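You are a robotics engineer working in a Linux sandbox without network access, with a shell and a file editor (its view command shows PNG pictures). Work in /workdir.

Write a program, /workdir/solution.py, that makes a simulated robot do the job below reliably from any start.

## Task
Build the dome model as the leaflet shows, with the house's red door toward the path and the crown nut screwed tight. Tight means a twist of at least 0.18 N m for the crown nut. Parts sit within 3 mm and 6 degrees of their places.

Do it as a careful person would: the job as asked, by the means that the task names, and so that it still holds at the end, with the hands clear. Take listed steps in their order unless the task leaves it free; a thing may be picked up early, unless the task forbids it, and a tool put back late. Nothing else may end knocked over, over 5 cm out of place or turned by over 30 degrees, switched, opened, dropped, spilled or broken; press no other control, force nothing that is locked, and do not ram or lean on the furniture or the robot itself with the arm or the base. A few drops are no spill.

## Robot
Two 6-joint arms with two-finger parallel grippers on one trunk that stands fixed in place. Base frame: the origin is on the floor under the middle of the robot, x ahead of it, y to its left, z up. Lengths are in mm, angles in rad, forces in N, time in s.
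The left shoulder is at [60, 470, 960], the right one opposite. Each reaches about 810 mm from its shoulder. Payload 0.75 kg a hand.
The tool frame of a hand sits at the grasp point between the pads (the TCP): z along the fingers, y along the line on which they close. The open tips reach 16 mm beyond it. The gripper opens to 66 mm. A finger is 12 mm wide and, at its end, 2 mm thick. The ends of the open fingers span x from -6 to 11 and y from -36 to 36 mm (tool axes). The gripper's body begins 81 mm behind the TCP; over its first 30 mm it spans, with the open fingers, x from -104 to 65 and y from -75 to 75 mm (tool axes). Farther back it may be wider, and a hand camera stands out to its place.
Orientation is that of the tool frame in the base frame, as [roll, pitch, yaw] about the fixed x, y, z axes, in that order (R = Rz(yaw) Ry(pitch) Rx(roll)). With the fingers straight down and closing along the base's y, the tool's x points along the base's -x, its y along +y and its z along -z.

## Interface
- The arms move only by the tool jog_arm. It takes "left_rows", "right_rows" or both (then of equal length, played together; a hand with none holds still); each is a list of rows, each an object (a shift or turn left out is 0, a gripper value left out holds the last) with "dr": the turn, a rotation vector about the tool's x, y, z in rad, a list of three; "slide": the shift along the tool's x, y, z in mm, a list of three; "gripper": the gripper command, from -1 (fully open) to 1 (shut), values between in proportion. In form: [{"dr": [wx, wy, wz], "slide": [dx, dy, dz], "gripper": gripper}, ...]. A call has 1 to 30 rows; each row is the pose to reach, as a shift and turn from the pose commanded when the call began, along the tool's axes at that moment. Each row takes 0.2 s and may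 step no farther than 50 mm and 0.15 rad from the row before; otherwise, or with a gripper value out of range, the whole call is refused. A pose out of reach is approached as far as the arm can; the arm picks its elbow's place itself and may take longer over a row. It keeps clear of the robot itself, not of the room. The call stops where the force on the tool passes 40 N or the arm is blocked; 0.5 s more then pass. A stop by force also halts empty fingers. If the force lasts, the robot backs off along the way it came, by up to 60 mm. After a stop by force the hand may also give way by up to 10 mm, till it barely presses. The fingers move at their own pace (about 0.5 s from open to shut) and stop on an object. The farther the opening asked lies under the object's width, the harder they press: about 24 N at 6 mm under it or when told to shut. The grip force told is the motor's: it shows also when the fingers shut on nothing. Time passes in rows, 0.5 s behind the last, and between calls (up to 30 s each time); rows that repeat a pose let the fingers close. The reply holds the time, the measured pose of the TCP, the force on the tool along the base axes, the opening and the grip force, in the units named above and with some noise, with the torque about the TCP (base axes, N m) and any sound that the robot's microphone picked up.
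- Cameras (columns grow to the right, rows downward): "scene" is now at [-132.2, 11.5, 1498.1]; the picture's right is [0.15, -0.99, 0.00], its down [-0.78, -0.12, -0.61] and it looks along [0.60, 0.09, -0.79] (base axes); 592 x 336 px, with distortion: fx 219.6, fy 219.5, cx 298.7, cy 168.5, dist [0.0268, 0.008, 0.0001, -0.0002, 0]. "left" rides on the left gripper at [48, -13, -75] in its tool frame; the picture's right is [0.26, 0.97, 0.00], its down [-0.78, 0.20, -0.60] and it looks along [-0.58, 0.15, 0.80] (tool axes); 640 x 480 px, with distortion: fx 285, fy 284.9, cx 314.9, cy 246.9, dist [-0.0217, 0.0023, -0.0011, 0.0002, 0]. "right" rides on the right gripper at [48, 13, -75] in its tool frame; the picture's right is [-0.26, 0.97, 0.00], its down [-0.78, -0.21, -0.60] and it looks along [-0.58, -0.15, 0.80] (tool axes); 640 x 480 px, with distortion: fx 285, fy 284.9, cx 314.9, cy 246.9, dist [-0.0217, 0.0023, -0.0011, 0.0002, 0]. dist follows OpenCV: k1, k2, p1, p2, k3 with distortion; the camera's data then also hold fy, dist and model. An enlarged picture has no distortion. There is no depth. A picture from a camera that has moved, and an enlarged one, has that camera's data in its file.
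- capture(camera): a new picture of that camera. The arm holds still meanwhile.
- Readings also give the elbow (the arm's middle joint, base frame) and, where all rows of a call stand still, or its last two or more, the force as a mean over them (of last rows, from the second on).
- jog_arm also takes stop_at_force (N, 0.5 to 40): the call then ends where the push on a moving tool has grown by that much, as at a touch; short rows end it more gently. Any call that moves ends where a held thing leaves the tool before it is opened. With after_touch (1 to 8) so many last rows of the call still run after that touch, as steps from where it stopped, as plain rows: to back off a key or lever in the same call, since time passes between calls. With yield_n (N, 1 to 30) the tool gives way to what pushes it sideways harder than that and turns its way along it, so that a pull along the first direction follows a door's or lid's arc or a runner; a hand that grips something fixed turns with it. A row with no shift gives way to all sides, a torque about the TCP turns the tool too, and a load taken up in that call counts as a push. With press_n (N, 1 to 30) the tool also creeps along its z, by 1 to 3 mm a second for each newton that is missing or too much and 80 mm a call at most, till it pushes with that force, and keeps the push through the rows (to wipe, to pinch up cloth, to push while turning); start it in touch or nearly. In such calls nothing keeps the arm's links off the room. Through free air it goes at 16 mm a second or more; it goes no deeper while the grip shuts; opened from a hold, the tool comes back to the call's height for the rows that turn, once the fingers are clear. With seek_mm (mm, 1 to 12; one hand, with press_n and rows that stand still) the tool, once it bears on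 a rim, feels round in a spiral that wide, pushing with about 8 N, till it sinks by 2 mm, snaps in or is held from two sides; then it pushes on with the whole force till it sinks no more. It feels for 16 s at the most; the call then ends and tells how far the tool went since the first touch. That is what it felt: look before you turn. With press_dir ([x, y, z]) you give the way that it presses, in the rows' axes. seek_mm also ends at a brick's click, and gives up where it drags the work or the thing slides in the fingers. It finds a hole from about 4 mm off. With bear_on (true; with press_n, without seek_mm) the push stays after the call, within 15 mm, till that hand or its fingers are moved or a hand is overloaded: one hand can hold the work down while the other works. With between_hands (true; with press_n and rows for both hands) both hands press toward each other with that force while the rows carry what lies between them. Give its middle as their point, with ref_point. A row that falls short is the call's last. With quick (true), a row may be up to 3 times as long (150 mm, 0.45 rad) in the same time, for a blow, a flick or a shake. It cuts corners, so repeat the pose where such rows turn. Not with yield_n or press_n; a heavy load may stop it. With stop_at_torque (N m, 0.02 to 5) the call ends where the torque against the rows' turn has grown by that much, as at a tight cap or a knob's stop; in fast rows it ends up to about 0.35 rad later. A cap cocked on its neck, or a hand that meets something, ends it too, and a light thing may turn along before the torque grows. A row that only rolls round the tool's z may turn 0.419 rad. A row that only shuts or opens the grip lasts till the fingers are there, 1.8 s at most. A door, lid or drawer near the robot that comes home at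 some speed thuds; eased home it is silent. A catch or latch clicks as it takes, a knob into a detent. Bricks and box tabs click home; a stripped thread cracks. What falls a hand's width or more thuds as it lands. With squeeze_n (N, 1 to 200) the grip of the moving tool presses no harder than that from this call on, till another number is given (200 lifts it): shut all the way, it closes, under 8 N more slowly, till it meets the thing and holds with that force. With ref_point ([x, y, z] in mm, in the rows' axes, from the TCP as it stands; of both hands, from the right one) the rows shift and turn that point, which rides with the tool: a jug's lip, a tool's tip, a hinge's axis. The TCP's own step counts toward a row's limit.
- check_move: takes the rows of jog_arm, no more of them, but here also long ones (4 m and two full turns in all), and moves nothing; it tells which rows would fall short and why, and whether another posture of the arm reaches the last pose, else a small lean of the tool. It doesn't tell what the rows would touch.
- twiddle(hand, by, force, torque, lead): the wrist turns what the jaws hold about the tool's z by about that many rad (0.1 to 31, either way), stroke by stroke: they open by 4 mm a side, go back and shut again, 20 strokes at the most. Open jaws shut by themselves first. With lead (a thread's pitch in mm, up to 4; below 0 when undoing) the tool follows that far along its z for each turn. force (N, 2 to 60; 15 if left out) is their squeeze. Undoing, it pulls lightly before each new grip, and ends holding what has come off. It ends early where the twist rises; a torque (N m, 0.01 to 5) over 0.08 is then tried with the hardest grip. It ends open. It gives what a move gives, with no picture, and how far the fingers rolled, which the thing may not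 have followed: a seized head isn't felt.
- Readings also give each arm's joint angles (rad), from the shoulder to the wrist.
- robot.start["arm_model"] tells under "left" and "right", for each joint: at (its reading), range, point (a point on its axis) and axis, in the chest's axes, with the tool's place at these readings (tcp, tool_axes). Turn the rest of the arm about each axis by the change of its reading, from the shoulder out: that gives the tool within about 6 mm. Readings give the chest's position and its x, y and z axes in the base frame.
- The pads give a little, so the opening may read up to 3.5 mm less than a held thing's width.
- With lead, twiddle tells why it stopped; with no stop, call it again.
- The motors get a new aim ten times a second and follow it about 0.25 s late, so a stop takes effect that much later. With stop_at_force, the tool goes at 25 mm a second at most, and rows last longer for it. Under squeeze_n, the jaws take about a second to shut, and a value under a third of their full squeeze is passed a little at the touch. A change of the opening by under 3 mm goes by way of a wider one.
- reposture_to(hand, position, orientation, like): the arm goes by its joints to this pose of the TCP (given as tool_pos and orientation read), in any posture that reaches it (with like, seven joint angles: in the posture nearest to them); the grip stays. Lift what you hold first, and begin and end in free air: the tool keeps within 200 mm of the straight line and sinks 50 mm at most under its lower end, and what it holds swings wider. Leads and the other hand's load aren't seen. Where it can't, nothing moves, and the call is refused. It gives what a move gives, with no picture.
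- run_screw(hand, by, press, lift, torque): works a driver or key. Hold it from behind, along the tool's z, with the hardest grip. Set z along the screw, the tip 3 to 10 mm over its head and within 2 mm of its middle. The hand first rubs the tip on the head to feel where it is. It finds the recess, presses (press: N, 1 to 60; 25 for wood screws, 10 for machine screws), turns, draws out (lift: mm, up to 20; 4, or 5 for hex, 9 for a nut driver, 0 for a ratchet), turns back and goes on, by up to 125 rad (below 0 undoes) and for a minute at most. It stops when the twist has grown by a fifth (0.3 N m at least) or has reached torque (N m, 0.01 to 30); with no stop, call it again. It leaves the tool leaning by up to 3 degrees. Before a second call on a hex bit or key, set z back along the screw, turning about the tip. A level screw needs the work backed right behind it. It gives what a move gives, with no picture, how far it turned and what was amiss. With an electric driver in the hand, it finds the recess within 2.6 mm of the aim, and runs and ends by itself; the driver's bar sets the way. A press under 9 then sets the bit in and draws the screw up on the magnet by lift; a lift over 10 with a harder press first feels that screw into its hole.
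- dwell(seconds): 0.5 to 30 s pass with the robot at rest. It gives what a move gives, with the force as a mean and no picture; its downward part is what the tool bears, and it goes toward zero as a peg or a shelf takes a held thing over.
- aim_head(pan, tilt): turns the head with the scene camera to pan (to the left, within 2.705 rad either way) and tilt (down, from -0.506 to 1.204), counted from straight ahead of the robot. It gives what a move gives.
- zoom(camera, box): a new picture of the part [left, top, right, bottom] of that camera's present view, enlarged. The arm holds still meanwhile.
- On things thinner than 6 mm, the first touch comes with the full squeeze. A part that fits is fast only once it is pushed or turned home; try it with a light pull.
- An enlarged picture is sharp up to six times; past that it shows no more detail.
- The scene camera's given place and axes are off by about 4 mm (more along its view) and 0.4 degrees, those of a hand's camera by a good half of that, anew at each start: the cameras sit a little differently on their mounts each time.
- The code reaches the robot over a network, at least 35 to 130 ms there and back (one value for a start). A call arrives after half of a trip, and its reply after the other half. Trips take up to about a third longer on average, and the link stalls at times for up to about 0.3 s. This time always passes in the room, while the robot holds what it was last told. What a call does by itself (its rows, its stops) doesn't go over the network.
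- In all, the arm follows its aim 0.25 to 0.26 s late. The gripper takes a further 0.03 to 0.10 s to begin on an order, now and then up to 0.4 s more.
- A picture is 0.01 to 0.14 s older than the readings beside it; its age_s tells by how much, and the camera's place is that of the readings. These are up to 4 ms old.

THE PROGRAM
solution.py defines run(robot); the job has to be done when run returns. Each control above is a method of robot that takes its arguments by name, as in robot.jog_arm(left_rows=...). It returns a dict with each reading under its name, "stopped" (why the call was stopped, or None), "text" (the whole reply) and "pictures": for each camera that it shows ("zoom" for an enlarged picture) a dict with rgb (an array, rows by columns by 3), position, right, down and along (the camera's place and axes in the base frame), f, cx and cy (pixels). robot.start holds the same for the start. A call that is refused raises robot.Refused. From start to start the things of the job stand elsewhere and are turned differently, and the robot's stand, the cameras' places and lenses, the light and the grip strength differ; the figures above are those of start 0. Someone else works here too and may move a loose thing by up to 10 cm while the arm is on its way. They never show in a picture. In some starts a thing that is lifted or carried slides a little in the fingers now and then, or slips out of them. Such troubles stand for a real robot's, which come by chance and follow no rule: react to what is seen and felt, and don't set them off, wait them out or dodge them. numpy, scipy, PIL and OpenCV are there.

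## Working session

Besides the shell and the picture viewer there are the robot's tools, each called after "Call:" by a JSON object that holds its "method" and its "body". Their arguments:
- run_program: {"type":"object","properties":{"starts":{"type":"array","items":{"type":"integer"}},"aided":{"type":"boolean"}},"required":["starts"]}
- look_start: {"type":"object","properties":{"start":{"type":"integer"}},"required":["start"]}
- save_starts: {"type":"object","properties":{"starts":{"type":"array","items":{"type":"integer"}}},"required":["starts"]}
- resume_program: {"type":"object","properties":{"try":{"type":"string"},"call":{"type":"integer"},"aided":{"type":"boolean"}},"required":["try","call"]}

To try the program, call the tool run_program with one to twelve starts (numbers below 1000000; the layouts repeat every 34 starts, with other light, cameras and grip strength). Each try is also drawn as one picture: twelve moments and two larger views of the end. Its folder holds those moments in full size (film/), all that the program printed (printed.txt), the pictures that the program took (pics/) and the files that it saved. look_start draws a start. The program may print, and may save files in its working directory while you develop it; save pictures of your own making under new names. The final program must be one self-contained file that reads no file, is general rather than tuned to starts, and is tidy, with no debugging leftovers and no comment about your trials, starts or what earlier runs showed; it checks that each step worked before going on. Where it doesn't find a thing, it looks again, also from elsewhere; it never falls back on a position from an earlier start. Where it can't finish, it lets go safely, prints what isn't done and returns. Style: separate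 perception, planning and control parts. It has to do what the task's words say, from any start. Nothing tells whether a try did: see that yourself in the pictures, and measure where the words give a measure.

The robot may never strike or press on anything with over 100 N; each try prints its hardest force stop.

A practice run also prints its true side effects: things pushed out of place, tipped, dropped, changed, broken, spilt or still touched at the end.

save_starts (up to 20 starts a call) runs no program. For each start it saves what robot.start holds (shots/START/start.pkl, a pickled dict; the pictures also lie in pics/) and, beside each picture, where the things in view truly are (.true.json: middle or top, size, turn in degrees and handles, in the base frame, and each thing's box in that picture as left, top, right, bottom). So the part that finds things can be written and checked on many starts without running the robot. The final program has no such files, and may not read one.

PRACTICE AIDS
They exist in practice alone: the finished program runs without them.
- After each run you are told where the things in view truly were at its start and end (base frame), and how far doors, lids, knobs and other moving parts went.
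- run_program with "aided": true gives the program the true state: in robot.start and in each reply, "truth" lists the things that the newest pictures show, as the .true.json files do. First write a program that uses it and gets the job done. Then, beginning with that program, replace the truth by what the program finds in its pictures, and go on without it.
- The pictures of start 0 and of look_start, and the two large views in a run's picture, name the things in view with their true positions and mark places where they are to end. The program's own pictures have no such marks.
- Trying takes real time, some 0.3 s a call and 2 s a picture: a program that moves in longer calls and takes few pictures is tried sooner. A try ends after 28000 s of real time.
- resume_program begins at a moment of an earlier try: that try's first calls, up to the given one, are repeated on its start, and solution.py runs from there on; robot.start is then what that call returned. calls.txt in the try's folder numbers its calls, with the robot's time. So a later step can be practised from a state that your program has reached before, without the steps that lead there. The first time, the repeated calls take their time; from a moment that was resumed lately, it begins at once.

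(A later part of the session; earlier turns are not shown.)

```bash
cd /workdir; cat src/j_motion.py; cat dev/harness.py ex/e3.py ex/e5c.py ex/e5.py
```

```text
# =============================================================================
# Control: moving a hand and taking pictures
# =============================================================================

class Setback(Exception):
    """A step did not work out."""


class Link:
    """The robot's calls; each reply brings the belief up to date."""

    def __init__(self, robot, belief, reply):
        self.robot, self.belief, self.reply = robot, belief, reply

    def call(self, name, **arguments):
        try:
            reply = getattr(self.robot, name)(**arguments)
        except self.robot.Refused as refusal:
            raise Setback(f"{name} was refused: {refusal}") from refusal
        if "left_width" in reply:
            self.reply = reply
            self.belief.take_readings(reply)
        return reply


def between(A, B, share):
    """A pose on the straight way from A to B."""
    return A @ from_twist(to_twist(inv(A) @ B) * share)


def finger_command(width):
    return float(np.clip(1 - 2 * width / OPEN, -1, 1))


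def eased(path, stride=48.0):
    """Rows along a path in joint space that start and end slowly."""
    path = np.array(path)
    along = np.concatenate([[0], np.cumsum(np.linalg.norm(np.diff(path, axis=0) * PathFinder.SCALE, axis=1) + 1e-6)])
    stops = [0.0]
    while stops[-1] < along[-1]:
        stops.append(stops[-1] + min(stride, stride / 4 + 0.55 * min(stops[-1], along[-1] - stops[-1] - stride / 4)))
    return np.array([np.interp(stops[1:], along, column) for column in path.T]).T


class Hand:
    """Moves one arm. Its joints sag under their load and trail their command by some play, so the
    command leads the wanted pose by both, and by a trim that is learnt from the readings."""

    GIVE = np.array([0, 2.7, 2.4, 10, 10, 0]) * 1e-3
    PLAY = np.array([2.3, 4.0, 8.0, 3.5, 3.3, 2.5]) * 1e-3
    PLAY_PER_LOAD = np.array([0, 1.4, 0, 0, 0, 0]) * 1e-3
    STIFFNESS = np.array([43, 265, 227, 78, 37, 10.4])
    RUN_UP = np.array([5, 14, 14, 8, 8, 8]) * 1e-3

    def __init__(self, link, side):
        self.link, self.side, self.arm = link, side, link.belief.arms[side]
        self.aim, self.lost = tool_pose(side, self.arm.read), True
        self.trim, self.trend = np.zeros(6), np.zeros(6)

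    @property
    def load(self):
        """The thing in the fingers, if any."""
        return next(iter(self.link.belief.held(self.arm)), None)

    def lead(self, read):
        load = arm_load(self.side, read)
        return (self.PLAY + self.PLAY_PER_LOAD * np.abs(load)) * self.trend - self.GIVE * load

    def regain_aim(self):
        """Sets the command afresh to where the tool is; it must be in free air."""
        self.trim, self.trend = np.zeros(6), np.zeros(6)
        aim = tool_pose(self.side, self.arm.read + self.lead(self.arm.read))
        self.link.call("reposture_to", hand=self.side, position=aim[:3, 3].tolist(),
                       orientation=Rotation.from_matrix(aim[:3, :3]).as_euler("xyz").tolist())
        self.aim, self.lost = aim, False

    def send(self, aims, gripper=None, **options):
        """Takes the command through some poses, in as few calls as it can; gives the last reply."""
        steps = [self.aim]
        for aim in aims:
            start, change = steps[-1], to_twist(inv(steps[-1]) @ aim)
            count = int(max(norm(change[:3]) / 47, norm(change[3:]) / 0.125)) + 1
            steps += [between(start, aim, (k + 1) / count) for k in range(count)]
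        steps = steps[1:]
        while True:
            twists = [to_twist(inv(self.aim) @ step) for step in steps[:30]]
            twists = list(itertools.takewhile(lambda twist: norm(twist[3:]) < 1.9, twists))
            rows = [{"slide": twist[:3].tolist(), "dr": twist[3:].tolist()} for twist in twists]
            if gripper is not None:
                rows[0]["gripper"] = gripper
            reply = self.link.call("jog_arm", **{self.side + "_rows": rows}, **options)
            self.aim, steps = steps[len(rows) - 1], steps[len(rows):]
            if reply["stopped"] or "out of reach" in reply:
                self.aim, self.lost = tool_pose(self.side, self.arm.read), True
                return reply
            if not steps:
                return reply

    def check(self, reply):
        if self.lost:
            raise Setback(f"the {self.side} arm stopped: {reply['stopped'] or 'out of reach'}")

    def play(self, joints, learn=True, torques=None, wait=False, **options):
        """Moves the joints through a list of true angles, one row for each, with more torques on them if given.

        With wait, the fingers move first.
        """
        reads = [self.arm.reading_for(q) for q in joints]
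        pushes = np.zeros((len(reads), 6)) if torques is None else torques / self.STIFFNESS
        aims, last = [self.aim] * wait, self.arm.read
        for read, push in zip(reads, pushes):
            moving = np.abs(read - last) > 1.5e-3
            self.trend = np.where(moving, np.sign(read - last), self.trend)
            last = np.where(moving, read, last)
            aims.append(tool_pose(self.side, read + self.lead(read) + self.trim + push))
        self.check(self.send(aims, **options))
        if learn:
            self.trim = np.clip(self.trim + 0.55 * (reads[-1] - self.arm.read), -0.04, 0.04)

    def follow(self, tools, **options):
        """Moves the tool through a list of true poses."""
        joints = solve_joints(self.side, np.array(tools))
        if joint_room(joints).min() < -0.12:
            raise Setback(f"the {self.side} arm does not reach there")
        self.play(joints, **options)

    def glide(self, T, stride=12.0, **options):
        """Moves the tool in a straight line to a true pose, slowing down at the end."""
        start = self.arm.pose
        change = to_twist(inv(start) @ T)
        length, left = max(norm(change[:3]), 200 * norm(change[3:])), [0.0]
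        while left[-1] + min(stride, 3 + left[-1]) < length - 2:
            left.append(left[-1] + min(stride, 3 + left[-1]))
        self.follow([between(start, T, 1 - distance / (length + 1e-6)) for distance in left[::-1]], **options)

    def run_up(self, start, T):
        """Goes back to a start and comes from there, so that each joint ends on a known side of its play."""
        first, last = solve_joints(self.side, np.array([start, T]))
        way = np.where(np.abs(last - first) > 2e-3, np.sign(last - first), np.where(self.trend < 0, -1, 1))
        first = last - way * np.maximum(np.abs(last - first), self.RUN_UP)
        self.play([first + (last - first) * share for share in (0.5, 0, 0, 0.35, 0.65, 0.85, 1)])

    def carry_on(self, tools):
        """Moves the command as a list of poses moves from its first, so that no joint crosses its play unasked."""
        joints = solve_joints(self.side, np.array(tools))
        commands = solve_joints(self.side, self.aim) + joints[1:] - joints[0]
        self.check(self.send([tool_pose(self.side, q) for q in commands]))

    def rock(self, T, point, down, sideways, turns=2):
        """With the tool at T, presses a point of what it holds down and round about, by so many newtons."""
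        q = solve_joints(self.side, T)
        axes, pivots, _ = arm_frames(self.side, q)
        levers = np.cross(axes, point - pivots) / 1000
        forces = [sideways * heading(a) - down * UP for a in np.arange(8 * turns) * np.pi / 4]
        forces = np.array([-0.5 * down * UP] + forces + [-down * UP, -0.3 * down * UP])
        self.play([q] * len(forces), learn=False, torques=forces @ levers.T)

    def set_fingers(self, width):
        self.send([self.aim], gripper=finger_command(width))
        return self.arm.width


class Eyes:
    """Takes enlarged pictures and fits the belief to them."""

    def __init__(self, link, lenses):
        self.link, self.belief, self.lenses = link, link.belief, lenses

    def take(self, name, point=None, radius=None):
        """A picture of a ball round a point, as far as the camera sees it; the whole view if none is given."""
        lens = self.lenses[name]
        half, middle = lens.size / 2, lens.size / 2
        if point is not None:
            seen = apply(inv(self.belief.cameras[name].pose), point)
            if seen[2] > NEAR:
                half = half * np.clip(lens.f * radius * norm(seen) / seen[2] ** 2 / half[1], 1 / 6, 1)
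                middle = np.clip(lens.project(seen), half, lens.size - half)
        box = np.concatenate([middle - half, middle + half]).round().astype(int).tolist()
        picture = Picture(self.link.call("zoom", camera=name, box=box)["pictures"]["zoom"])
        picture.gain = lens.gain
        return picture

    def look(self, name, things, point=None, radius=None):
        return Fit(self.belief, name, self.take(name, point, radius)).run(things)
# ---- dev harness (not part of the final program)
import pickle as _pickle, glob as _glob, json as _json, os as _os, time as _time
np.set_printoptions(precision=2, suppress=True, linewidth=220)
NAMES={'plywood rib':RIB,'model tree':TREE,'dome mast':MAST,'model house':HOUSE,'house roof':ROOF,'pink hoop':HOOP,'crown nut':NUT}
class Logged:
    def __init__(s,robot,first=0): s.r=robot; s.start=robot.start; s.Refused=robot.Refused; s.n=first; s.log=[]; s.f=open('calls.pkl','wb')
    def __getattr__(s,name):
        def f(**a):
            t=_time.time(); r=getattr(s.r,name)(**a); s.n+=1
            _pickle.dump((s.n,name,a,{k:v for k,v in r.items() if k!='pictures'},_time.time()-t),s.f); s.f.flush()
            return r
        return f
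def _globals_by_id():
    d={}
    for k,v in list(globals().items()):
        if isinstance(v,Shape): d[id(v)]=('g',k); d[id(v.mesh)]=('m',k)
        elif isinstance(v,type) and v.__module__==Shape.__module__: d[id(v)]=('g',k)
    return d
def checkpoint(robot,state,tag):
    ids=_globals_by_id()
    class P(_pickle.Pickler):
        def persistent_id(s,o): return ('r',) if o is robot else ids.get(id(o))
    with open(f'ck_{robot.n}.pkl','wb') as f: P(f).dump(state)
    print(f'== checkpoint {robot.n} {tag}',flush=True)
def load_checkpoint(robot,path):
    class U(_pickle.Unpickler):
        def persistent_load(s,p): return robot if p[0]=='r' else globals()[p[1]] if p[0]=='g' else globals()[p[1]].mesh
    robot.n=int(path.split('ck_')[-1][:-4]); return U(open(path,'rb')).load()
def truth_world(start,fresh,lenses):
    for s in range(20):
        st=_pickle.load(open(f'/workdir/shots/{s}/start.pkl','rb'))
        if np.allclose(st['left_tool_pos']+st['right_tool_pos'],list(start['left_tool_pos'])+list(start['right_tool_pos']),atol=1.5): break
    tr=_json.load(open(f'/workdir/shots/{s}/pics/000_scene.true.json')); tr=tr if isinstance(tr,list) else tr.get('things',tr)
    B=Belief(fresh,lenses); B.put(B.table,None,pose((0,0,740)),spread((0,0,.5),0))
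    bx,by=[t for t in tr if 'turf' in t['name']][0]['centre'][:2]; flat=spread((2,2,.1),(.1,.1,1.5))
    B.base=B.add(B.table,pose((bx,by,0)),flat,BASE)
    rack=B.add(B.table,pose((bx+25,by+307.5,0)),flat,RACK)
    for k in range(6): B.add(rack,pose((0,(k-2.5)*37,9),rot_z(np.pi)),spread((1,1,.3),1),RIB)
    for t in tr:
        sh=NAMES.get(t['name'])
        if sh and sh is not RIB: B.add(B.table,pose((*t['centre'][:2],t['foot_top_z'][0]-740),rot_z((t['yaw']+30*(sh is MAST))*DEG)),flat,sh)
    return B
def overlay(pic,cam,items,gamma=0.8):
    dr=Drawing(pic,cam,items); im=(255*(pic.rgb[:,:,::-1]/255.)**gamma).astype(np.uint8).copy()
    for m,T in items:
        e=Edges(dr,m,inv(cam)@T,spacing=5,most=5000)
        for p in e.pixel: cv2.circle(im,tuple(np.round(p*16).astype(int)),9,(255,255,0),-1,cv2.LINE_AA,4)
    return im
def tw(T): return to_twist(T)*np.r_[1,1,1,[1/DEG]*3]
_look=Eyes.look
def _dev_look(s,name,things,point=None,radius=None):
    before={t:t.pose for t in things if isinstance(t,Thing)}; c0=s.belief.cameras[name].pose
    f=_look(s,name,things,point,radius); n=s.link.robot.n
    print(f'   [{n}] look {name}:',' '.join(f'{getattr(getattr(t,"shape",0),"name","finger")}:{q:.2f}/{f.counts[t]}' for t,q in f.quality.items()),'cam',tw(inv(c0)@s.belief.cameras[name].pose),flush=True)
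    _pickle.dump((n,name,f.camera_pose,[(t.shape.name,t.pose,f.quality.get(t)) for t in s.belief.things],{k:(a.joints,a.width) for k,a in s.belief.arms.items()}),open('looks.pkl','ab'))
    cv2.imwrite(f'ov_{n:04d}.jpg',overlay(f.picture,f.camera_pose,s.belief.items(name)),[1,88])
    return f
Eyes.look=_dev_look

def note(*w): print(*w,flush=True)
def places(B,done):
    b=B.base
    yield Place('house',HOUSE,b,pose((*FRAME_AT,TURF),rot_z(-np.pi/2)),5.5)
    yield Place('roof',ROOF,done['house'],pose((0,0,25.2)),6.8)
    for k,a in enumerate(TREE_AT[::-1]): yield Place(f'tree{k}',TREE,b,pose((*a,TURF)),12.5)
    yield Place('mast',MAST,b,pose((0,0,TURF)),24)
    for a in (330,30,270,90,210,150): yield RibPlace(f'rib{a}',b,done['mast'],a*DEG)
    yield Place('hoop',HOOP,b,pose((0,0,103.7)),12)
def do_part(S,place,done):
    B=S.belief; print('=====',place.name,flush=True)
    c=[t for t in B.things if t.shape is place.shape and t not in done.values()]; th=min(c,key=lambda t:t.pose[1,3]); hold=None
    for k in range(8):
        t0=_time.time(); R=Router(B,th,place.aim)
        step=R.pick() if hold is None else R.onward(Hold(hold.side,inv(th.local),hold.width))
        print('step',step.kind,'%.2f'%step.cost,*((step.hold.side,apply(step.hold.tool,PAD),step.hold.width) if step.hold else ()),'%.1fs'%(_time.time()-t0),flush=True)
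        if step.kind=='pick': S.pick_up(th,step.hold)
        elif step.kind=='hand over': S.hand_over(S.hands[hold.side],step.hold,step.at)
        elif step.kind=='set down': S.set_down(S.hands[hold.side],step.at)
        else: Insertion(S,S.hands[hold.side],place,step.at).run(); break
        hold=step.hold
    done[place.name]=th
def begin(robot):
    start=robot.start; reply=robot.dwell(seconds=1.5)
    fresh=dict(reply,pictures=dict(start['pictures'],**{s:robot.capture(camera=s)['pictures'][s] for s in SIDES}))
    lenses={k:Picture(v).balance() for k,v in fresh['pictures'].items()}
    B=truth_world(start,fresh,lenses); L=Link(robot,B,fresh); E=Eyes(L,lenses); S=Skills(L,E)
    print(B.biases,[l.gain for l in lenses.values()])
    for s in SIDES: Fit(B,s,E.lenses[s]).run([Finger(B.arms[s],k) for k in(1,-1)])
    for s in SIDES: S.rest(s)
    E.look('scene',B.things,B.base.pose[:3,3],400)
    return S,{}
CK=None; UPTO='hoop'
def run(robot):
    robot=Logged(robot)
    if CK: S,done=load_checkpoint(robot,CK); S.belief.take_readings(robot.start)
    else: S,done=begin(robot)
    for place in places(S.belief,done):
        if place.name in done: continue
        do_part(S,place,done); checkpoint(robot,(S,done),place.name)
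        if place.name==UPTO: break
def joint_torques(side,q,point,force,torque=(0,0,0)):
    axes,pivots,_=arm_frames(side,q)
    return np.cross(axes,point-pivots)@force/1000+axes@torque
class Screwing:
    def __init__(self, skills, nut, place):
        self.skills, self.belief, self.nut, self.place = skills, skills.belief, nut, place
        self.swing = best_swing(self.belief, nut, place.pose[:3, 3])
        self.hand = skills.hands[self.swing.side]
    @property
    def point(self):
        return np.r_[apply(self.belief.base.pose,(0,0,160))[:2],self.nut.pose[2,3]]
    def tool(self,turn,lift=0.0):
        return self.swing.tools(self.point+lift*UP,[turn])[0]
    def arc(self,a,b,lift=0):
        return solve_joints(self.hand.side,self.swing.tools(self.point+lift*UP,np.linspace(a,b,int(abs(a-b)/(3*DEG))+2)))
    def miss(self,turn):
        return apply(self.hand.arm.pose,PAD)-apply(self.tool(turn),PAD)
    def show(self,tag,turn):
        r=self.skills.link.reply; s=self.hand.side
        print(f'   {tag} miss',self.miss(turn),'rot',rotvec(self.hand.arm.pose[:3,:3]@self.tool(turn)[:3,:3].T)/DEG,'T',r[s+'_ft_torque'],'w',r[s+'_width'],'g',r[s+'_grip_force'],'%.0f'%r['clock'],r.get('sound',''),flush=True)
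    def back(self,a,b):
        h=self.hand
        rows=list(eased([h.arm.joints,*self.arc(a,b,18)]))+[solve_joints(h.side,self.tool(b,z)) for z in (18,12,7,3,0)]
        h.play(rows,wait=True,gripper=finger_command(38))
        self.show('back',b)
        for k in range(3):
            m=self.miss(b)
            if -2<m[2]<3 and norm(m[:2])<2.5: break
            h.run_up(self.tool(b,18),self.tool(b)); self.show('again',b)
    def turn(self,a,b,squeeze=8,down=2.5,stride=30,**o):
        h=self.hand; rows=eased(self.arc(a,b),stride)
        tq=np.array([joint_torques(h.side,q,self.point,-down*UP) for q in rows]); tq[-1]*=0
        h.play(rows,learn=False,torques=tq,wait=True,gripper=1,squeeze_n=squeeze,**o)
        self.nut.local=self.nut.local@pose((0,0,-(a-b)/2/np.pi)); self.nut.local[2,3]=max(self.nut.local[2,3],138)
        self.show('turned',b)
    def see(self,names,wide=True):
        B=self.belief; mast=self.place.parent
        self.skills.jolted(); B.loosen(self.nut,spread((.1,.1,.5),.1)); B.loosen(mast,spread((.1,.1,.5),(.7,.7,2)))
        for t in B.things:
            if t.shape is RIB: B.loosen(t,spread(.2,.5))
        for n in names:
            self.skills.eyes.look(n,[t for t in B.things if t.shape in (NUT,MAST,BASE,RIB,HOOP)],self.nut.middle,110)
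        print('   nut',self.nut.local[2,3].round(2),tw(inv(B.base.pose)@self.nut.pose)[:3],'mast',tw(mast.local@pose(R=rot_z(wrap(yaw_of(mast.local),60*DEG)-yaw_of(mast.local)))),'base',tw(B.base.local)[[0,1,5]],flush=True)
    def begin(self):
        S,B,w,h=self.skills,self.belief,self.swing,self.hand
        print('swing',w.side,w.lean/DEG,w.first/DEG,w.last/DEG)
        tools=[self.tool(t) for t in np.linspace(w.first,w.last,5)]
        S.make_room(h.side,tools)
        S.move(h,solve_joints(h.side,self.tool(w.last,35)),38)
        o=OTHER[h.side]; qs=solve_joints(h.side,np.array(tools))
        space=Space(B,o,qs); sight=Space(B,o,qs[-1:],skip=[self.nut,self.place.parent]); self.watcher='scene'
        for q in itertools.islice(viewpoints(B,space,sight,apply(self.nut.pose,[(0,0,2),(0,0,8)]),lambda u:2*u[:,2],(10,20,33)),4):
            if S.path(S.hands[o],q,OPEN) is not None: S.move(S.hands[o],q,OPEN); self.watcher=o; break
        S.eyes.look(self.watcher,B.things); S.eyes.look(h.side,B.things)
        h.glide(self.tool(w.last,18)); self.see([h.side,self.watcher])
def run(robot):
    robot=Logged(robot); Fit.GOOD=0.3
    S,done,C,a=load_checkpoint(robot,f'/workdir/runs/027_start8/ck_485.pkl'); B=S.belief; B.take_readings(robot.start)
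    w=C.swing; h=C.hand
    C.back(a,w.first); a=w.first
    for k,d in enumerate([50,50]+[10]*14):
        d*=DEG
        rows=C.arc(a,a-d)[1:] ; rows=np.array(list(rows)+[C.arc(a,a-d)[-1]]*3)
        tq=np.array([joint_torques(h.side,q,C.point,-2.5*UP) for q in rows])
        try: h.play(rows,learn=False,torques=tq,wait=k==0,gripper=1,squeeze_n=200)
        except Setback as e: print(e); break
        a-=d; r=S.link.reply
        print('  %4.0f T %5.2f lag %5.2f w %.1f g %.1f'%((w.first-a)/DEG,r['left_ft_torque'][2],(solve_joints('left',h.aim)-h.arm.read)[5]*10.4,r['left_width'],r['left_grip_force']),C.miss(a),r['text'].split('head pan')[1][22:])
        if k>=5 and k%2==1:
            B.loosen(B.base,spread((1,1,0),(0,0,4))); C.see([C.watcher]); checkpoint(robot,(S,done,C,a),'turned')
        if abs(yaw_of(B.base.local))>20*DEG: break
```

```bash
cd /workdir; cat src/k_skills.py
```

```text
# =============================================================================
# Control: picking up, handing over and setting in
# =============================================================================

def note(*words):
    pass


class Place:
    """Where a part goes: its pose in another thing, and how far above this it meets the rim."""

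    def __init__(self, name, shape, parent, local, entry):
        self.name, self.shape, self.parent, self.local, self.entry = name, shape, parent, local, entry

    @property
    def pose(self):
        return self.parent.pose @ self.local

    @property
    def aim(self):
        """The pose in which the part is brought in."""
        return self.pose

    def offset(self, thing):
        """The pose of a thing against this place, but for the thing's symmetry."""
        T = inv(self.pose) @ thing.pose
        period = 2 * np.pi / (thing.shape.symmetry or 3600)
        return T @ pose(R=rot_z(wrap(yaw_of(T), period) - yaw_of(T)))

    def misfit(self, thing):
        """How far a thing's middle is from its place, and by how many degrees it is turned."""
        T, centre = self.offset(thing), thing.shape.centre
        return norm(apply(T, centre) - centre), norm(rotvec(T)) / DEG

    def stray(self, offset):
        """How far to the side the part's leading edge is, at an offset from its aim."""
        return norm(offset[:2, 3]) + EDGE_RADIUS.get(self.shape, 0) * abs(yaw_of(offset))


EDGE_RADIUS = {HOUSE: 17, ROOF: 14, MAST: 6}


class RibPlace(Place):
    """A rib's foot goes into a socket of the base, its top into a slot of the mast."""

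    MOUTH = rib_point(RIB_INNER, np.arccos(24 / RIB_INNER))

    def __init__(self, name, base, mast, turn):
        super().__init__(name, RIB, base, pose(RIB_RADIUS * heading(turn) + TURF * UP, rot_z(turn)), 14.0)
        self.mast = mast

    @property
    def aim(self):
        """Turned toward the slot as it stands, and leaning back so that the foot goes in first."""
        slots = [24 * heading(turn) + 133 * UP for turn in RIB_TURNS]
        slots = apply(inv(self.pose) @ self.mast.pose, slots)
        x, y, _ = slots[np.argmax(slots[:, 0])]
        return self.pose @ pose(R=rot_z(np.clip(y / x, -2.5 * DEG, 2.5 * DEG)) @ rot_y(1.5 * DEG))

    def stray(self, offset):
        return max(norm(offset[:2, 3]), 0.8 * abs(apply(offset, self.MOUTH)[1]))


class Skills:
    """What the two hands can do."""

    def __init__(self, link, eyes):
        self.link, self.eyes, self.belief = link, eyes, link.belief
        self.hands = {side: Hand(link, side) for side in SIDES}

    # -- getting about ---------------------------------------------------------

    def path(self, hand, goal, width):
        load = hand.load
        cloud = None if load is None else apply(load.local, thinned(load.shape.cloud, 9.0))
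        space = Space(self.belief, hand.side, [self.belief.arms[OTHER[hand.side]].joints])
        return PathFinder(space, hand.arm.joints, goal, width, cloud).find()

    def move(self, hand, goal, width=None):
        """Takes an arm through free air to some joint angles; its fingers may open or close on the way."""
        if hand.lost:
            hand.regain_aim()
        path = self.path(hand, goal, max(width or 0, hand.arm.width))
        if path is None and self.hands[OTHER[hand.side]].load is None and self.rest(OTHER[hand.side]):
            path = self.path(hand, goal, max(width or 0, hand.arm.width))
        if path is None:
            raise Setback(f"no way for the {hand.side} arm")
        hand.play(eased(path), **({} if width is None else {"gripper": finger_command(width)}))
        self.check_hold(hand)

    def rest(self, side):
        """Takes an arm to its rest posture; tells whether it had to move."""
        hand, goal = self.hands[side], rest_joints(side)
        if np.abs(hand.arm.joints - goal).max() < 0.1:
            return False
        if hand.lost:
            hand.regain_aim()
        path = self.path(hand, goal, hand.arm.width)
        if path is None:
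            raise Setback(f"no way to rest the {side} arm")
        hand.play(eased(path))
        return True

    def make_room(self, side, tools):
        """Rests the other arm if it is near any of these tool poses."""
        other = self.belief.arms[OTHER[side]]
        mine = np.concatenate([arm_cloud(side, solve_joints(side, T), OPEN) for T in tools])
        if cKDTree(mine).query(arm_cloud(other.side, other.joints, OPEN))[0].min() < 70:
            self.rest(other.side)

    def home_in(self, hand, goal, start, miss, tries=5):
        """Brings the tool to a pose; while miss(error of the pose) is over one, it takes a new run-up."""
        hand.glide(goal)
        for _ in range(tries):
            note("   home_in", to_twist(inv(hand.arm.pose) @ goal) * (1, 1, 1, 57, 57, 57), miss(inv(hand.arm.pose) @ goal))
            if miss(inv(hand.arm.pose) @ goal) <= 1:
                break
            hand.run_up(start, goal)
        return miss(inv(hand.arm.pose) @ goal)

    # -- holding ---------------------------------------------------------------

    def check_hold(self, hand):
        thing = hand.load
        if thing is not None and hand.arm.width < 2:
            self.belief.attach(thing, self.belief.table)
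            thing.lost = True
            raise Setback(f"the {thing.shape.name} slipped out of the fingers")

    def slacken(self, thing, shift, turn):
        """Allows for a thing having moved in the fingers, most easily round the line between them."""
        sigmas = spread((shift, 0.5 * shift, shift), (0.5 * turn, turn, 0.5 * turn))
        self.belief.loosen(thing, sigmas, inv(thing.local) @ pose(PAD))

    def see_load(self, hand, shift=1.0, turn=2.0, more=()):
        """Measures how a thing lies in the fingers."""
        thing = hand.load
        for scale in (1, 4):
            self.slacken(thing, shift * scale, turn * scale)
            if self.eyes.look(hand.side, [thing, *more]).saw(thing):
                return True
        return False

    def close_on(self, hand, thing, hold):
        """From the doorstep of a grasp: looks, closes in and shuts the fingers."""
        def goal():
            return thing.pose @ hold.tool

        def miss(error):
            x, y, z = apply(error, PAD) - PAD
            return max(abs(y) / 1.5, abs(x) / 2.5, abs(z) / 2.0)

        hand.glide(backed(goal(), 40), 20)
        hand.glide(backed(goal(), 22))
        self.belief.loosen(thing, spread(0.7, 0.7))
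        if not self.eyes.look(hand.side, [thing], apply(goal(), PAD), 75).saw(thing):
            hand.glide(doorstep(goal()), 20)
            raise Setback(f"lost sight of the {thing.shape.name}")
        self.home_in(hand, goal(), backed(goal(), 20), miss, 3)
        width = hand.set_fingers(0)
        note("   grip", width, hold.width, self.link.reply[hand.side + "_grip_force"])
        return width

    def pick_up(self, thing, hold):
        hand, belief = self.hands[hold.side], self.belief
        T = thing.pose @ hold.tool
        self.make_room(hand.side, [T, doorstep(T), lifted(T, 80)])
        self.move(hand, solve_joints(hand.side, doorstep(T)), opening(hold.width))
        belief.loosen(thing, spread((2, 2, 0.2), (0.2, 0.2, 2)))
        if not self.eyes.look(hand.side, belief.things).saw(thing, 14):
            raise Setback(f"the {thing.shape.name} is not where it was")
        self.close_on(hand, thing, hold)
        belief.attach(thing, hand.arm)
        self.check_hold(hand)
        before = thing.local
        hand.glide(lifted(hand.arm.pose, LIFT), 7)
        self.check_hold(hand)
        self.see_load(hand, 1.5, 3)
        note("   in hand", to_twist(inv(before) @ thing.local) * (1, 1, 1, 57, 57, 57))

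    def let_go(self, hand, width):
        """Opens the fingers and draws them back."""
        hand.set_fingers(loosened(width))
        hand.glide(backed(hand.arm.pose, BACK), learn=False)

    def hand_over(self, giver, hold, meeting):
        thing, taker, belief = giver.load, self.hands[hold.side], self.belief
        self.make_room(giver.side, [meeting @ inv(thing.local)])
        self.move(giver, solve_joints(giver.side, meeting @ inv(thing.local)))
        self.see_load(giver, 0.5, 1)
        self.move(taker, solve_joints(taker.side, backed(thing.pose @ hold.tool, BACK)), opening(hold.width))
        if not self.eyes.look(taker.side, belief.things).saw(thing, 14):
            raise Setback(f"the {taker.side} hand does not see the {thing.shape.name}")
        self.close_on(taker, thing, hold)
        belief.attach(thing, taker.arm)
        before = thing.local
        self.let_go(giver, giver.arm.width)
        self.check_hold(taker)
        self.see_load(taker, 1.5, 3)
        note("   in hand", to_twist(inv(before) @ thing.local) * (1, 1, 1, 57, 57, 57))

    # -- setting in ------------------------------------------------------------

    def post_watcher(self, hand, place, goal):
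        """Puts the free hand where its camera sees the mouth of a place from another side than the working one."""
        belief, side, thing = self.belief, OTHER[hand.side], hand.load
        T = goal @ inv(thing.local)
        postures = solve_joints(hand.side, np.array([T, lifted(T, place.entry + 30), backed(T, BACK)]))
        targets = apply(goal, [(0, 0, place.entry + 3), (0, 0, place.entry + 14)])
        own = unit((T @ belief.cameras[hand.side].local)[:3, 3] - targets[0])
        space = Space(belief, side, postures)
        sight = Space(belief, side, postures[:1], skip=[thing, place.parent])
        for q in itertools.islice(viewpoints(belief, space, sight, targets, lambda u: 1.5 * (u @ own) ** 2), 4):
            path = self.path(self.hands[side], q, OPEN)
            if path is not None:
                self.move(self.hands[side], q, OPEN)
                return side
        self.rest(side)
        return "scene"

    def surroundings(self, thing, place):
        """A thing with those that tell where its place is."""
        mast = [place.mast] if isinstance(place, RibPlace) else []
        return list(dict.fromkeys([thing, place.parent, self.belief.base, *mast]))

    def measure(self, hand, watcher, place):
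        """Measures the held thing against its place with two cameras; tells whether one saw both."""
        thing, seen = hand.load, False
        things = self.surroundings(thing, place)
        for name, radius in ((hand.side, None), (watcher, max(0.8 * thing.shape.radius, 42))):
            middle = None if radius is None else (apply(place.pose, UP * place.entry) + thing.middle) / 2
            fit = self.eyes.look(name, things, middle, radius)
            seen |= fit.saw(thing) and any(fit.saw(other) for other in things[1:])
        return seen

    def jolted(self):
        """Allows for the loose base having been pushed."""
        self.belief.loosen(self.belief.base, spread((1, 1, 0), (0, 0, 0.5)))

    def set_down(self, hand, T):
        """Stands the held thing on the table or the turf."""
        thing, base = hand.load, self.belief.base
        local = inv(base.pose) @ T

        def tool(height):
            return lifted(base.pose @ local, height) @ inv(thing.local)

        self.make_room(hand.side, [tool(0), tool(90)])
        self.move(hand, solve_joints(hand.side, tool(LIFT)))
        self.see_load(hand, 0.5, 1, [base])
        hand.glide(tool(14))
        hand.glide(tool(4))
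        hand.glide(tool(-1.0), 3, learn=False)
        note("   set down", to_twist(inv(base.pose @ local) @ thing.pose) * (1, 1, 1, 57, 57, 57))
        self.belief.attach(thing, self.belief.table)
        self.let_go(hand, hand.arm.width)
        self.belief.loosen(thing, spread(1.5, 2), pose(thing.shape.centre))
        self.eyes.look(hand.side, [thing, base])


class Insertion:
    """Sets the thing in a hand into its place."""

    def __init__(self, skills, hand, place, goal):
        self.skills, self.belief, self.hand, self.place, self.thing = skills, skills.belief, hand, place, hand.load
        self.turn = pose(R=rot_z(yaw_of(inv(place.aim) @ goal)))
        self.watcher = "scene"

    def tool(self, height):
        """The tool's pose with the thing so high above its seat."""
        return lifted(self.place.aim @ self.turn, height) @ inv(self.thing.local)

    @property
    def offset(self):
        return inv(self.place.aim @ self.turn) @ self.thing.pose

    @property
    def height(self):
        return self.thing.pose[2, 3] - self.place.pose[2, 3]

    def show(self, tag):
        note("   " + tag, to_twist(self.offset) * (1, 1, 1, 57, 57, 57), "stray %.1f" % self.place.stray(self.offset),
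             self.skills.link.reply[self.hand.side + "_contact_force"])

    def measure(self, shift, turn):
        self.skills.slacken(self.thing, shift, turn)
        return self.skills.measure(self.hand, self.watcher, self.place)

    def line_up(self):
        """Brings the thing to just above the rim."""
        low = self.place.entry + 3.5
        self.hand.glide(self.tool(low))
        for attempt in range(5):
            self.hand.run_up(self.tool(low + 20), self.tool(low))
            self.show("hover")
            if self.place.stray(self.offset) < 0.9 + 0.1 * attempt and lean_of(self.offset) < 1.5 * DEG:
                break

    def lower(self, height, stride):
        count = int(abs(self.height - height) / stride) + 1
        self.hand.follow([self.tool(h) for h in np.linspace(self.height, height, count + 1)[1:]], learn=False)

    def rock(self, down, sideways):
        self.hand.rock(self.tool(self.height - 2), self.thing.pose[:3, 3], down, sideways)
        self.skills.jolted()

    def enter(self):
        """Lowers the thing past the rim; tells whether it went in."""
        inside = self.place.entry - 3.2
        self.hand.carry_on([self.tool(h) for h in np.linspace(self.height, max(self.place.entry - 6, -1), 5)])
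        self.show("entered")
        if self.height > inside:
            self.rock(3.0, 1.8)
            self.show("rocked")
        return self.height <= inside

    def seat(self):
        """Lowers the thing to its seat; tells whether it got there."""
        for attempt in range(4):
            self.lower(-2.0, 4)
            self.show("lowered")
            if self.height > 1.2:
                self.rock(4.0, 1.5)
                self.show("rocked")
            self.measure(0.7, 2)
            self.show("seen")
            if self.height < 1.5:
                return True
            if self.height > self.place.entry - 2:
                break
        return False

    def run(self):
        skills, hand, place, thing = self.skills, self.hand, self.place, self.thing
        skills.make_room(hand.side, [self.tool(0), self.tool(90)])
        skills.move(hand, solve_joints(hand.side, self.tool(place.entry + 34)))
        skills.see_load(hand, 0.5, 1, [self.belief.base])
        self.watcher = skills.post_watcher(hand, place, place.aim @ self.turn)
        skills.eyes.look(self.watcher, self.belief.things)
        for attempt in range(4):
            hand.glide(self.tool(place.entry + 20), learn=not attempt)
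            self.measure(*((0.7, 2) if attempt else (0.3, 0.5)))
            self.line_up()
            if self.enter() and self.seat():
                break
        self.release()

    def release(self):
        """Lets go, and looks whether the thing sits."""
        skills, place, thing = self.skills, self.place, self.thing
        drop = max(self.height, 0)
        skills.let_go(self.hand, self.hand.arm.width)
        skills.jolted()
        self.belief.put(thing, place.parent, place.local @ self.turn, np.zeros(6))
        for scale in (1, 3):
            self.belief.loosen(thing, scale * spread((0.6, 0.6, 1 + 0.6 * drop), 1.5))
            fits = [skills.eyes.look(name, skills.surroundings(thing, place), thing.middle, thing.shape.radius + 35)
                    for name in (self.hand.side, self.watcher)]
            if any(fit.saw(thing) for fit in fits):
                break
        note("   placed", to_twist(place.offset(thing)) * (1, 1, 1, 57, 57, 57), place.misfit(thing))
```

```bash
cd /workdir; cat dev/world.py dev/lib2.py dev/ed.py dev/mont.py dev/bench.py; ls runs; ls shots/0 shots/0/pics; cat shots/0/pics/000_scene.true.json | head -c 1500
```

```text
from lib2 import *
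NAMES={'plywood rib':RIB,'model tree':TREE,'dome mast':MAST,'model house':HOUSE,'house roof':ROOF,'pink hoop':HOOP,'crown nut':NUT}
def truth_of(s):
    d=json.load(open(f'/workdir/shots/{s}/pics/000_scene.true.json')); d=d if isinstance(d,list) else d.get('things',d)
    return d
def world(s,truth=None):
    st=pickle.load(open(f'/workdir/shots/{s}/start.pkl','rb')); B=Belief(st,{k:Picture(v) for k,v in st['pictures'].items()})
    B.put(B.table,None,pose((0,0,740)),spread((0,0,.5),0)); tr=truth or truth_of(s)
    b=[t for t in tr if 'turf' in t['name']][0]; bx,by=b['centre'][:2]
    B.base=B.add(B.table,pose((bx,by,0)),spread(1,1),BASE)
    rack=B.add(B.table,pose((bx+25,by+307.5,0)),spread(1,1),RACK)
    for k in range(6): B.add(rack,pose((0,(k-2.5)*37,9),rot_z(np.pi)),spread(1,1),RIB)
    for t in tr:
        sh=NAMES.get(t['name'])
        if sh and sh is not RIB: B.add(B.table,pose((*t['centre'][:2],t['foot_top_z'][0]-740),rot_z((t['yaw']+30*(sh is MAST))*DEG)),spread(1,1),sh)
    return B
def goals():
    g=[(HOUSE,pose((*FRAME_AT,18),rot_z(-np.pi/2))),(ROOF,pose((*FRAME_AT,43.5),rot_z(-np.pi/2)))]
    g+=[(TREE,pose((*a,18))) for a in TREE_AT[::-1]]+[(MAST,pose((0,0,18)))]
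    g+=[(RIB,pose(118*heading(a*DEG)+18*UP,rot_z(a*DEG)@rot_y(1.5*DEG))) for a in (330,30,270,90,210,150)]
    return g+[(HOOP,pose((0,0,103.7))),(NUT,pose((0,0,163)))]
def describe(h,goal):
    T=goal@h.tool; z=T[:3,2]; p=apply(h.tool,PAD)
    return f'{h.side[0]} at{np.round(p)} w{h.width:.0f} lean{np.degrees(np.arccos(-z[2])):.0f} az{np.degrees(np.arctan2(z[1],z[0])):.0f} cam{"under" if T[2,0]<0 else "over"}'
if __name__=='__main__':
  for s in map(int,sys.argv[1:]):
    B=world(s); print('start',s,B.base.pose[:2,3]); done=[]
    for sh,g in goals():
        c=[t for t in B.things if t.shape is sh and t not in done]
        if not c: print('missing',sh.name); continue
        th=c[0]; goal=B.base.pose@g; t0=time.time()
        txt=''; cost=None
        for k in range(6):
            R=Router(B,th,goal); st=R.pick() if th.parent not in B.arms.values() else R.onward(h)
            cost=st.cost if cost is None else cost
            if st.kind is None: txt+=' NO WAY'; break
            if st.kind=='pick': h=st.hold; txt+=' pick '+describe(h,th.pose); T0=th.pose; B.put(th,B.arms[h.side],inv(h.tool),spread(1,1))
            if st.kind=='hand over': h=st.hold; txt+=' |HO'; B.put(th,B.arms[h.side],inv(h.tool),spread(1,1))
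            if st.kind=='set down': txt+=f' |DOWN{(inv(B.base.pose)@st.at)[:3,3].round()}'; B.put(th,B.table,inv(B.table.pose)@st.at,spread(1,1))
            if st.kind=='set in': txt+=f' | in({st.cost:.1f}) '+describe(h,st.at); break
        print(f'  {sh.name:6s}{np.degrees(yaw_of(g)):5.0f} cost {cost:.2f} {time.time()-t0:.1f}s',txt,flush=True)
        B.put(th,B.base,g,spread(1,1)); done.append(th)
import sys, json, glob, pickle, os, time
for f in sorted(glob.glob('/workdir/src/*.py')): exec(compile(open(f).read(),f,'exec'))
np.set_printoptions(precision=3, suppress=True, linewidth=190)
def load_data(path):
    d=json.load(open(path[:-4]+'.json')); d['rgb']=cv2.imread(path)[:,:,::-1]; return d
def overlay(pic,cam,items,scale=1,gamma=1,robot=True):
    dr=Drawing(pic,cam,items); im=cv2.resize((255*(pic.rgb[:,:,::-1]/255.)**gamma).astype(np.uint8),None,fx=scale,fy=scale,interpolation=cv2.INTER_CUBIC)
    for m,T in items:
        e=Edges(dr,m,inv(cam)@T,spacing=4,most=5000)
        for p in e.pixel: cv2.circle(im,tuple(np.round(((p+0.5)*scale-0.5)*16).astype(int)),9,(255,255,0),-1,cv2.LINE_AA,4)
    if robot:
        mk=(dr.material[dr.face]>=MATERIALS.index('robot')).astype(np.uint8); mk=cv2.resize(mk,None,fx=scale,fy=scale,interpolation=cv2.INTER_NEAREST)
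        im[cv2.morphologyEx(mk,cv2.MORPH_GRADIENT,np.ones((2,2)))>0]=(0,0,255)
    return im
def tile(ims,cols):
    h=max(i.shape[0] for i in ims); w=max(i.shape[1] for i in ims); rows=(len(ims)+cols-1)//cols
    M=np.zeros((rows*h,cols*w,3),np.uint8)
    for k,i in enumerate(ims): M[k//cols*h:k//cols*h+i.shape[0],k%cols*w:k%cols*w+i.shape[1]]=i
    return M
def calls_of(run):
    out=[]
    with open(f'/workdir/runs/{run}/calls.pkl','rb') as f:
        try:
            while 1: out.append(pickle.load(f))
        except EOFError: pass
    return out
def pics_of(run):
    """call number -> picture path"""
    cs=[c for c in calls_of(run) if c[1] in('zoom','capture')]
    fs=[f for f in sorted(glob.glob(f'/workdir/runs/{run}/pics/*.png'),key=lambda f:int(os.path.basename(f).split('_')[0])) if not os.path.basename(f).startswith('000_')]
    return {c[0]:f for c,f in zip(cs,fs[-len(cs):])}
class _Dummy: pass
def load_ck(path):
    g=globals()
    class U(pickle.Unpickler):
        def persistent_load(s,p): return None if p[0]=='r' else g.get(p[1],_Dummy) if p[0]=='g' else g[p[1]].mesh
    return U(open(path,'rb')).load()
SHAPES={s.name:s for s in list(globals().values()) if isinstance(s,Shape)}
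def looks_of(run):
    out=[]
    with open(f'/workdir/runs/{run}/looks.pkl','rb') as f:
        try:
            while 1: out.append(pickle.load(f))
        except EOFError: pass
    return out
def items_of(look):
    n,name,cam,things,arms=look
    items=[(SHAPES[s].mesh,T) for s,T,q in things]
    for side,(q,w) in arms.items():
        T=tool_pose(side,q)
        items+=[(FINGERS[k],T@pose((0,k*w/2,0))) for k in(1,-1)]+[(HAND_MESH,T)]+([(CAMERA_MESH[side],T)] if side!=name else [])+[(LINK_MESH,l) for l in link_poses(side,q)]
    return items
def sub(p,a,b):
    p='/workdir/'+p; s=open(p).read(); assert s.count(a)==1,(p,a,s.count(a)); open(p,'w').write(s.replace(a,b))
def cut(p,a,b,new):
    p='/workdir/'+p; s=open(p).read(); assert s.count(a)==1,(p,a,s.count(a)); i=s.index(a); j=s.index(b,i) if b else len(s); open(p,'w').write(s[:i]+new+s[j:])
#!/usr/bin/env python3
"""mont.py out cols scale files..."""
import sys, cv2, numpy as np, os
out,cols,scale=sys.argv[1],int(sys.argv[2]),float(sys.argv[3])
ims=[]
for f in sys.argv[4:]:
    im=cv2.imread(f); im=cv2.resize(im,None,fx=scale,fy=scale,interpolation=cv2.INTER_AREA if scale<1 else cv2.INTER_CUBIC)
    cv2.putText(im,os.path.basename(f)[:-4],(3,12),0,0.45,(0,255,255),1); ims.append(im)
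h=max(i.shape[0] for i in ims); w=max(i.shape[1] for i in ims)
rows=(len(ims)+cols-1)//cols
M=np.zeros((rows*h,cols*w,3),np.uint8)
for k,i in enumerate(ims): M[k//cols*h:k//cols*h+i.shape[0],k%cols*w:k%cols*w+i.shape[1]]=i
cv2.imwrite(out,M)
import sys,os,glob,pickle,json,time
SRC=os.environ.get('SRC','/workdir/src')
exec(open('/workdir/dev/lib2.py').read().replace('/workdir/src',SRC))
for kv in sys.argv[1:]: exec(kv)
def fit1(pic,cam,items,i,T0,sig,rounds=3):
    T=T0.copy(); m=items[i][0]; P=np.diag(sig**2); x=np.zeros(6); C=pose(SH.centre)
    for rd in range(rounds):
        items[i]=(m,T); dr=Drawing(pic,cam,items); e=Edges(dr,m,inv(cam)@T)
        if len(e)<14: return T,0,0,0
        J=e.jacobian(inv(cam)@T)[1]@adjoint(C)
        reach=int(np.clip(3*np.sqrt(np.percentile(np.einsum('ni,ij,nj->n',J,P,J),85))+2,4,24)); pl,st=e.search(reach); d=np.zeros(6)
        for share in (1,.8,.6,.45,.3,.15,0,0):
            s=0.9*(reach/1.6)**share; g,w=settle(J@d,pl,st,s); q=w[e.plain].mean() if e.plain.sum()>=10 else w.mean(); rms=np.sqrt((w*g*g).sum()/(w.sum()+1e-9))
            w=w*np.where(e.plain,1,.5)/max(s,1)**2*0.3
            H=J.T@(J*w[:,None])+np.diag(1/sig**2); d=d+np.linalg.solve(H,J.T@(w*g)-(x+d)/sig**2)
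        x=x+d; T=T0@C@from_twist(x)@inv(C); P=np.linalg.inv(H)
        if np.abs(J@d).max()<1.5: break
    return T,q,e.plain.sum(),e
rng=np.random.default_rng(0); R={}
for run in ['019_start3','019_start8','019_start9','019_start13','021_start8','024_start3']:
    pics=pics_of(run); gains={}
    for k in SIDES+('scene',):
        p=Picture(load_data(f'/workdir/runs/019{run[3:]}/pics/000_{k}.png')); gains[k]=p.balance().gain if hasattr(p,'balance') else p.gain
    for lk in looks_of(run)[::5 if run<'02' else 1]:
        pic=Picture(load_data(pics[lk[0]])); pic.gain=gains[lk[1]]; cam=lk[2]
        c=[i for i,(s,T,q) in enumerate(lk[3]) if q is not None]
        for i in c[:1]+c[1:][-2:]:
            s,T,q0=lk[3][i]; SH=SHAPES[s]; C=pose(SH.centre); out=[]
            for k in range(2):
                d=rng.normal(size=6)*spread(1,1)
                out.append(fit1(pic,cam,items_of(lk),i,T@C@from_twist(d)@inv(C),spread(1.5,1.5)))
            d=unit(np.cross(apply(inv(T),cam[:3,3]),rng.normal(size=3)))*rng.uniform(12,30)
            bad=fit1(pic,cam,items_of(lk),i,T@pose(d),spread(1.5,1.5))
            if min(o[2] for o in out)<20: continue
            e=out[0][3]; dp=e.jacobian(inv(cam)@out[0][0])[0]-e.jacobian(inv(cam)@out[1][0])[0]
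            R.setdefault(s,[]).append((out[0][1],bad[1] if bad[2]>=14 else 0,np.sqrt((dp**2).mean()),lk[0],int(run[9:])))
for s,v in R.items():
    v=np.array(v); print('%6s'%s,len(v),'q',np.percentile(v[:,0],[3,10,50,90]).round(2),'false',np.percentile(v[:,1],[50,90,97]).round(2),'px',np.percentile(v[:,2],[50,90]).round(2),'worst',[(int(r[4]),int(r[3]),round(r[0],2)) for r in v[np.argsort(v[:,0])[:3]].tolist()])
002_start1
003_start0
004_start0
005_start0
006_start8
007_start8
008_start8
009_start8
010_start8
011_start8
012_start8
013_start8
014_start8
015_start8
016_start3
016_start8
017_start8
018_start8
019_start13
019_start3
019_start8
019_start9
020_start13
020_start3
020_start8
021_start8
022_start8
023_start8
024_start3
025_start8
026_start3
027_start8
028_start8
shots/0:
pics
start.pkl

shots/0/pics:
000_left.json
000_left.png
000_left.true.json
000_right.json
000_right.png
000_right.true.json
000_scene.json
000_scene.png
000_scene.true.json
{"time_s": 0.0, "things": [{"name": "plywood rib", "centre": [645.0, 400.0, 818.0], "size": [114.0, 6.0, 138.0], "yaw": 180.0, "tilt": 0, "foot_top_z": [749.0, 887.0], "box": [239, 98, 245, 136]}, {"name": "plywood rib", "centre": [645.0, 363.0, 818.0], "size": [114.0, 6.0, 138.0], "yaw": 180.0, "tilt": 0, "foot_top_z": [749.0, 887.0], "box": [247, 99, 253, 137]}, {"name": "plywood rib", "centre": [645.0, 326.0, 818.0], "size": [114.0, 6.0, 138.0], "yaw": 180.0, "tilt": 0, "foot_top_z": [749.0, 887.0], "box": [255, 100, 260, 137]}, {"name": "plywood rib", "centre": [645.0, 289.0, 818.0], "size": [114.0, 6.0, 138.0], "yaw": 180.0, "tilt": 0, "foot_top_z": [749.0, 887.0], "box": [263, 101, 268, 138]}, {"name": "plywood rib", "centre": [645.0, 252.0, 818.0], "size": [114.0, 6.0, 138.0], "yaw": 180.0, "tilt": 0, "foot_top_z": [749.0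, 887.0], "box": [271, 101, 276, 139]}, {"name": "plywood rib", "centre": [645.0, 215.0, 818.0], "size": [114.0, 6.0, 138.0], "yaw": 180.0, "tilt": 0, "foot_top_z": [749.0, 887.0], "box": [279, 102, 284, 140]}, {"name": "model tree", "centre": [502.0, 181.0, 770.0], "size": [26.0, 26.0, 61.0], "yaw": -121.0, "tilt": 0, "foot_top_z": [740.0, 801.0], "box": [280, 147, 286, 157]}, {"name": "model tree", "centre": [603.0, 513.0, 770.0], "size": [26.0, 26.0, 61.0], "yaw": 85.0, "tilt": 0, "foot_top_z": [740.0, 801.0], "box": [216, 124, 223, 134]}, {"name": "dome mast", "centre": [469.0, 480.0, 816.0], "size": [54.0, 54.0, 151.0], "yaw": 108.0, "tilt": 0, "f
```

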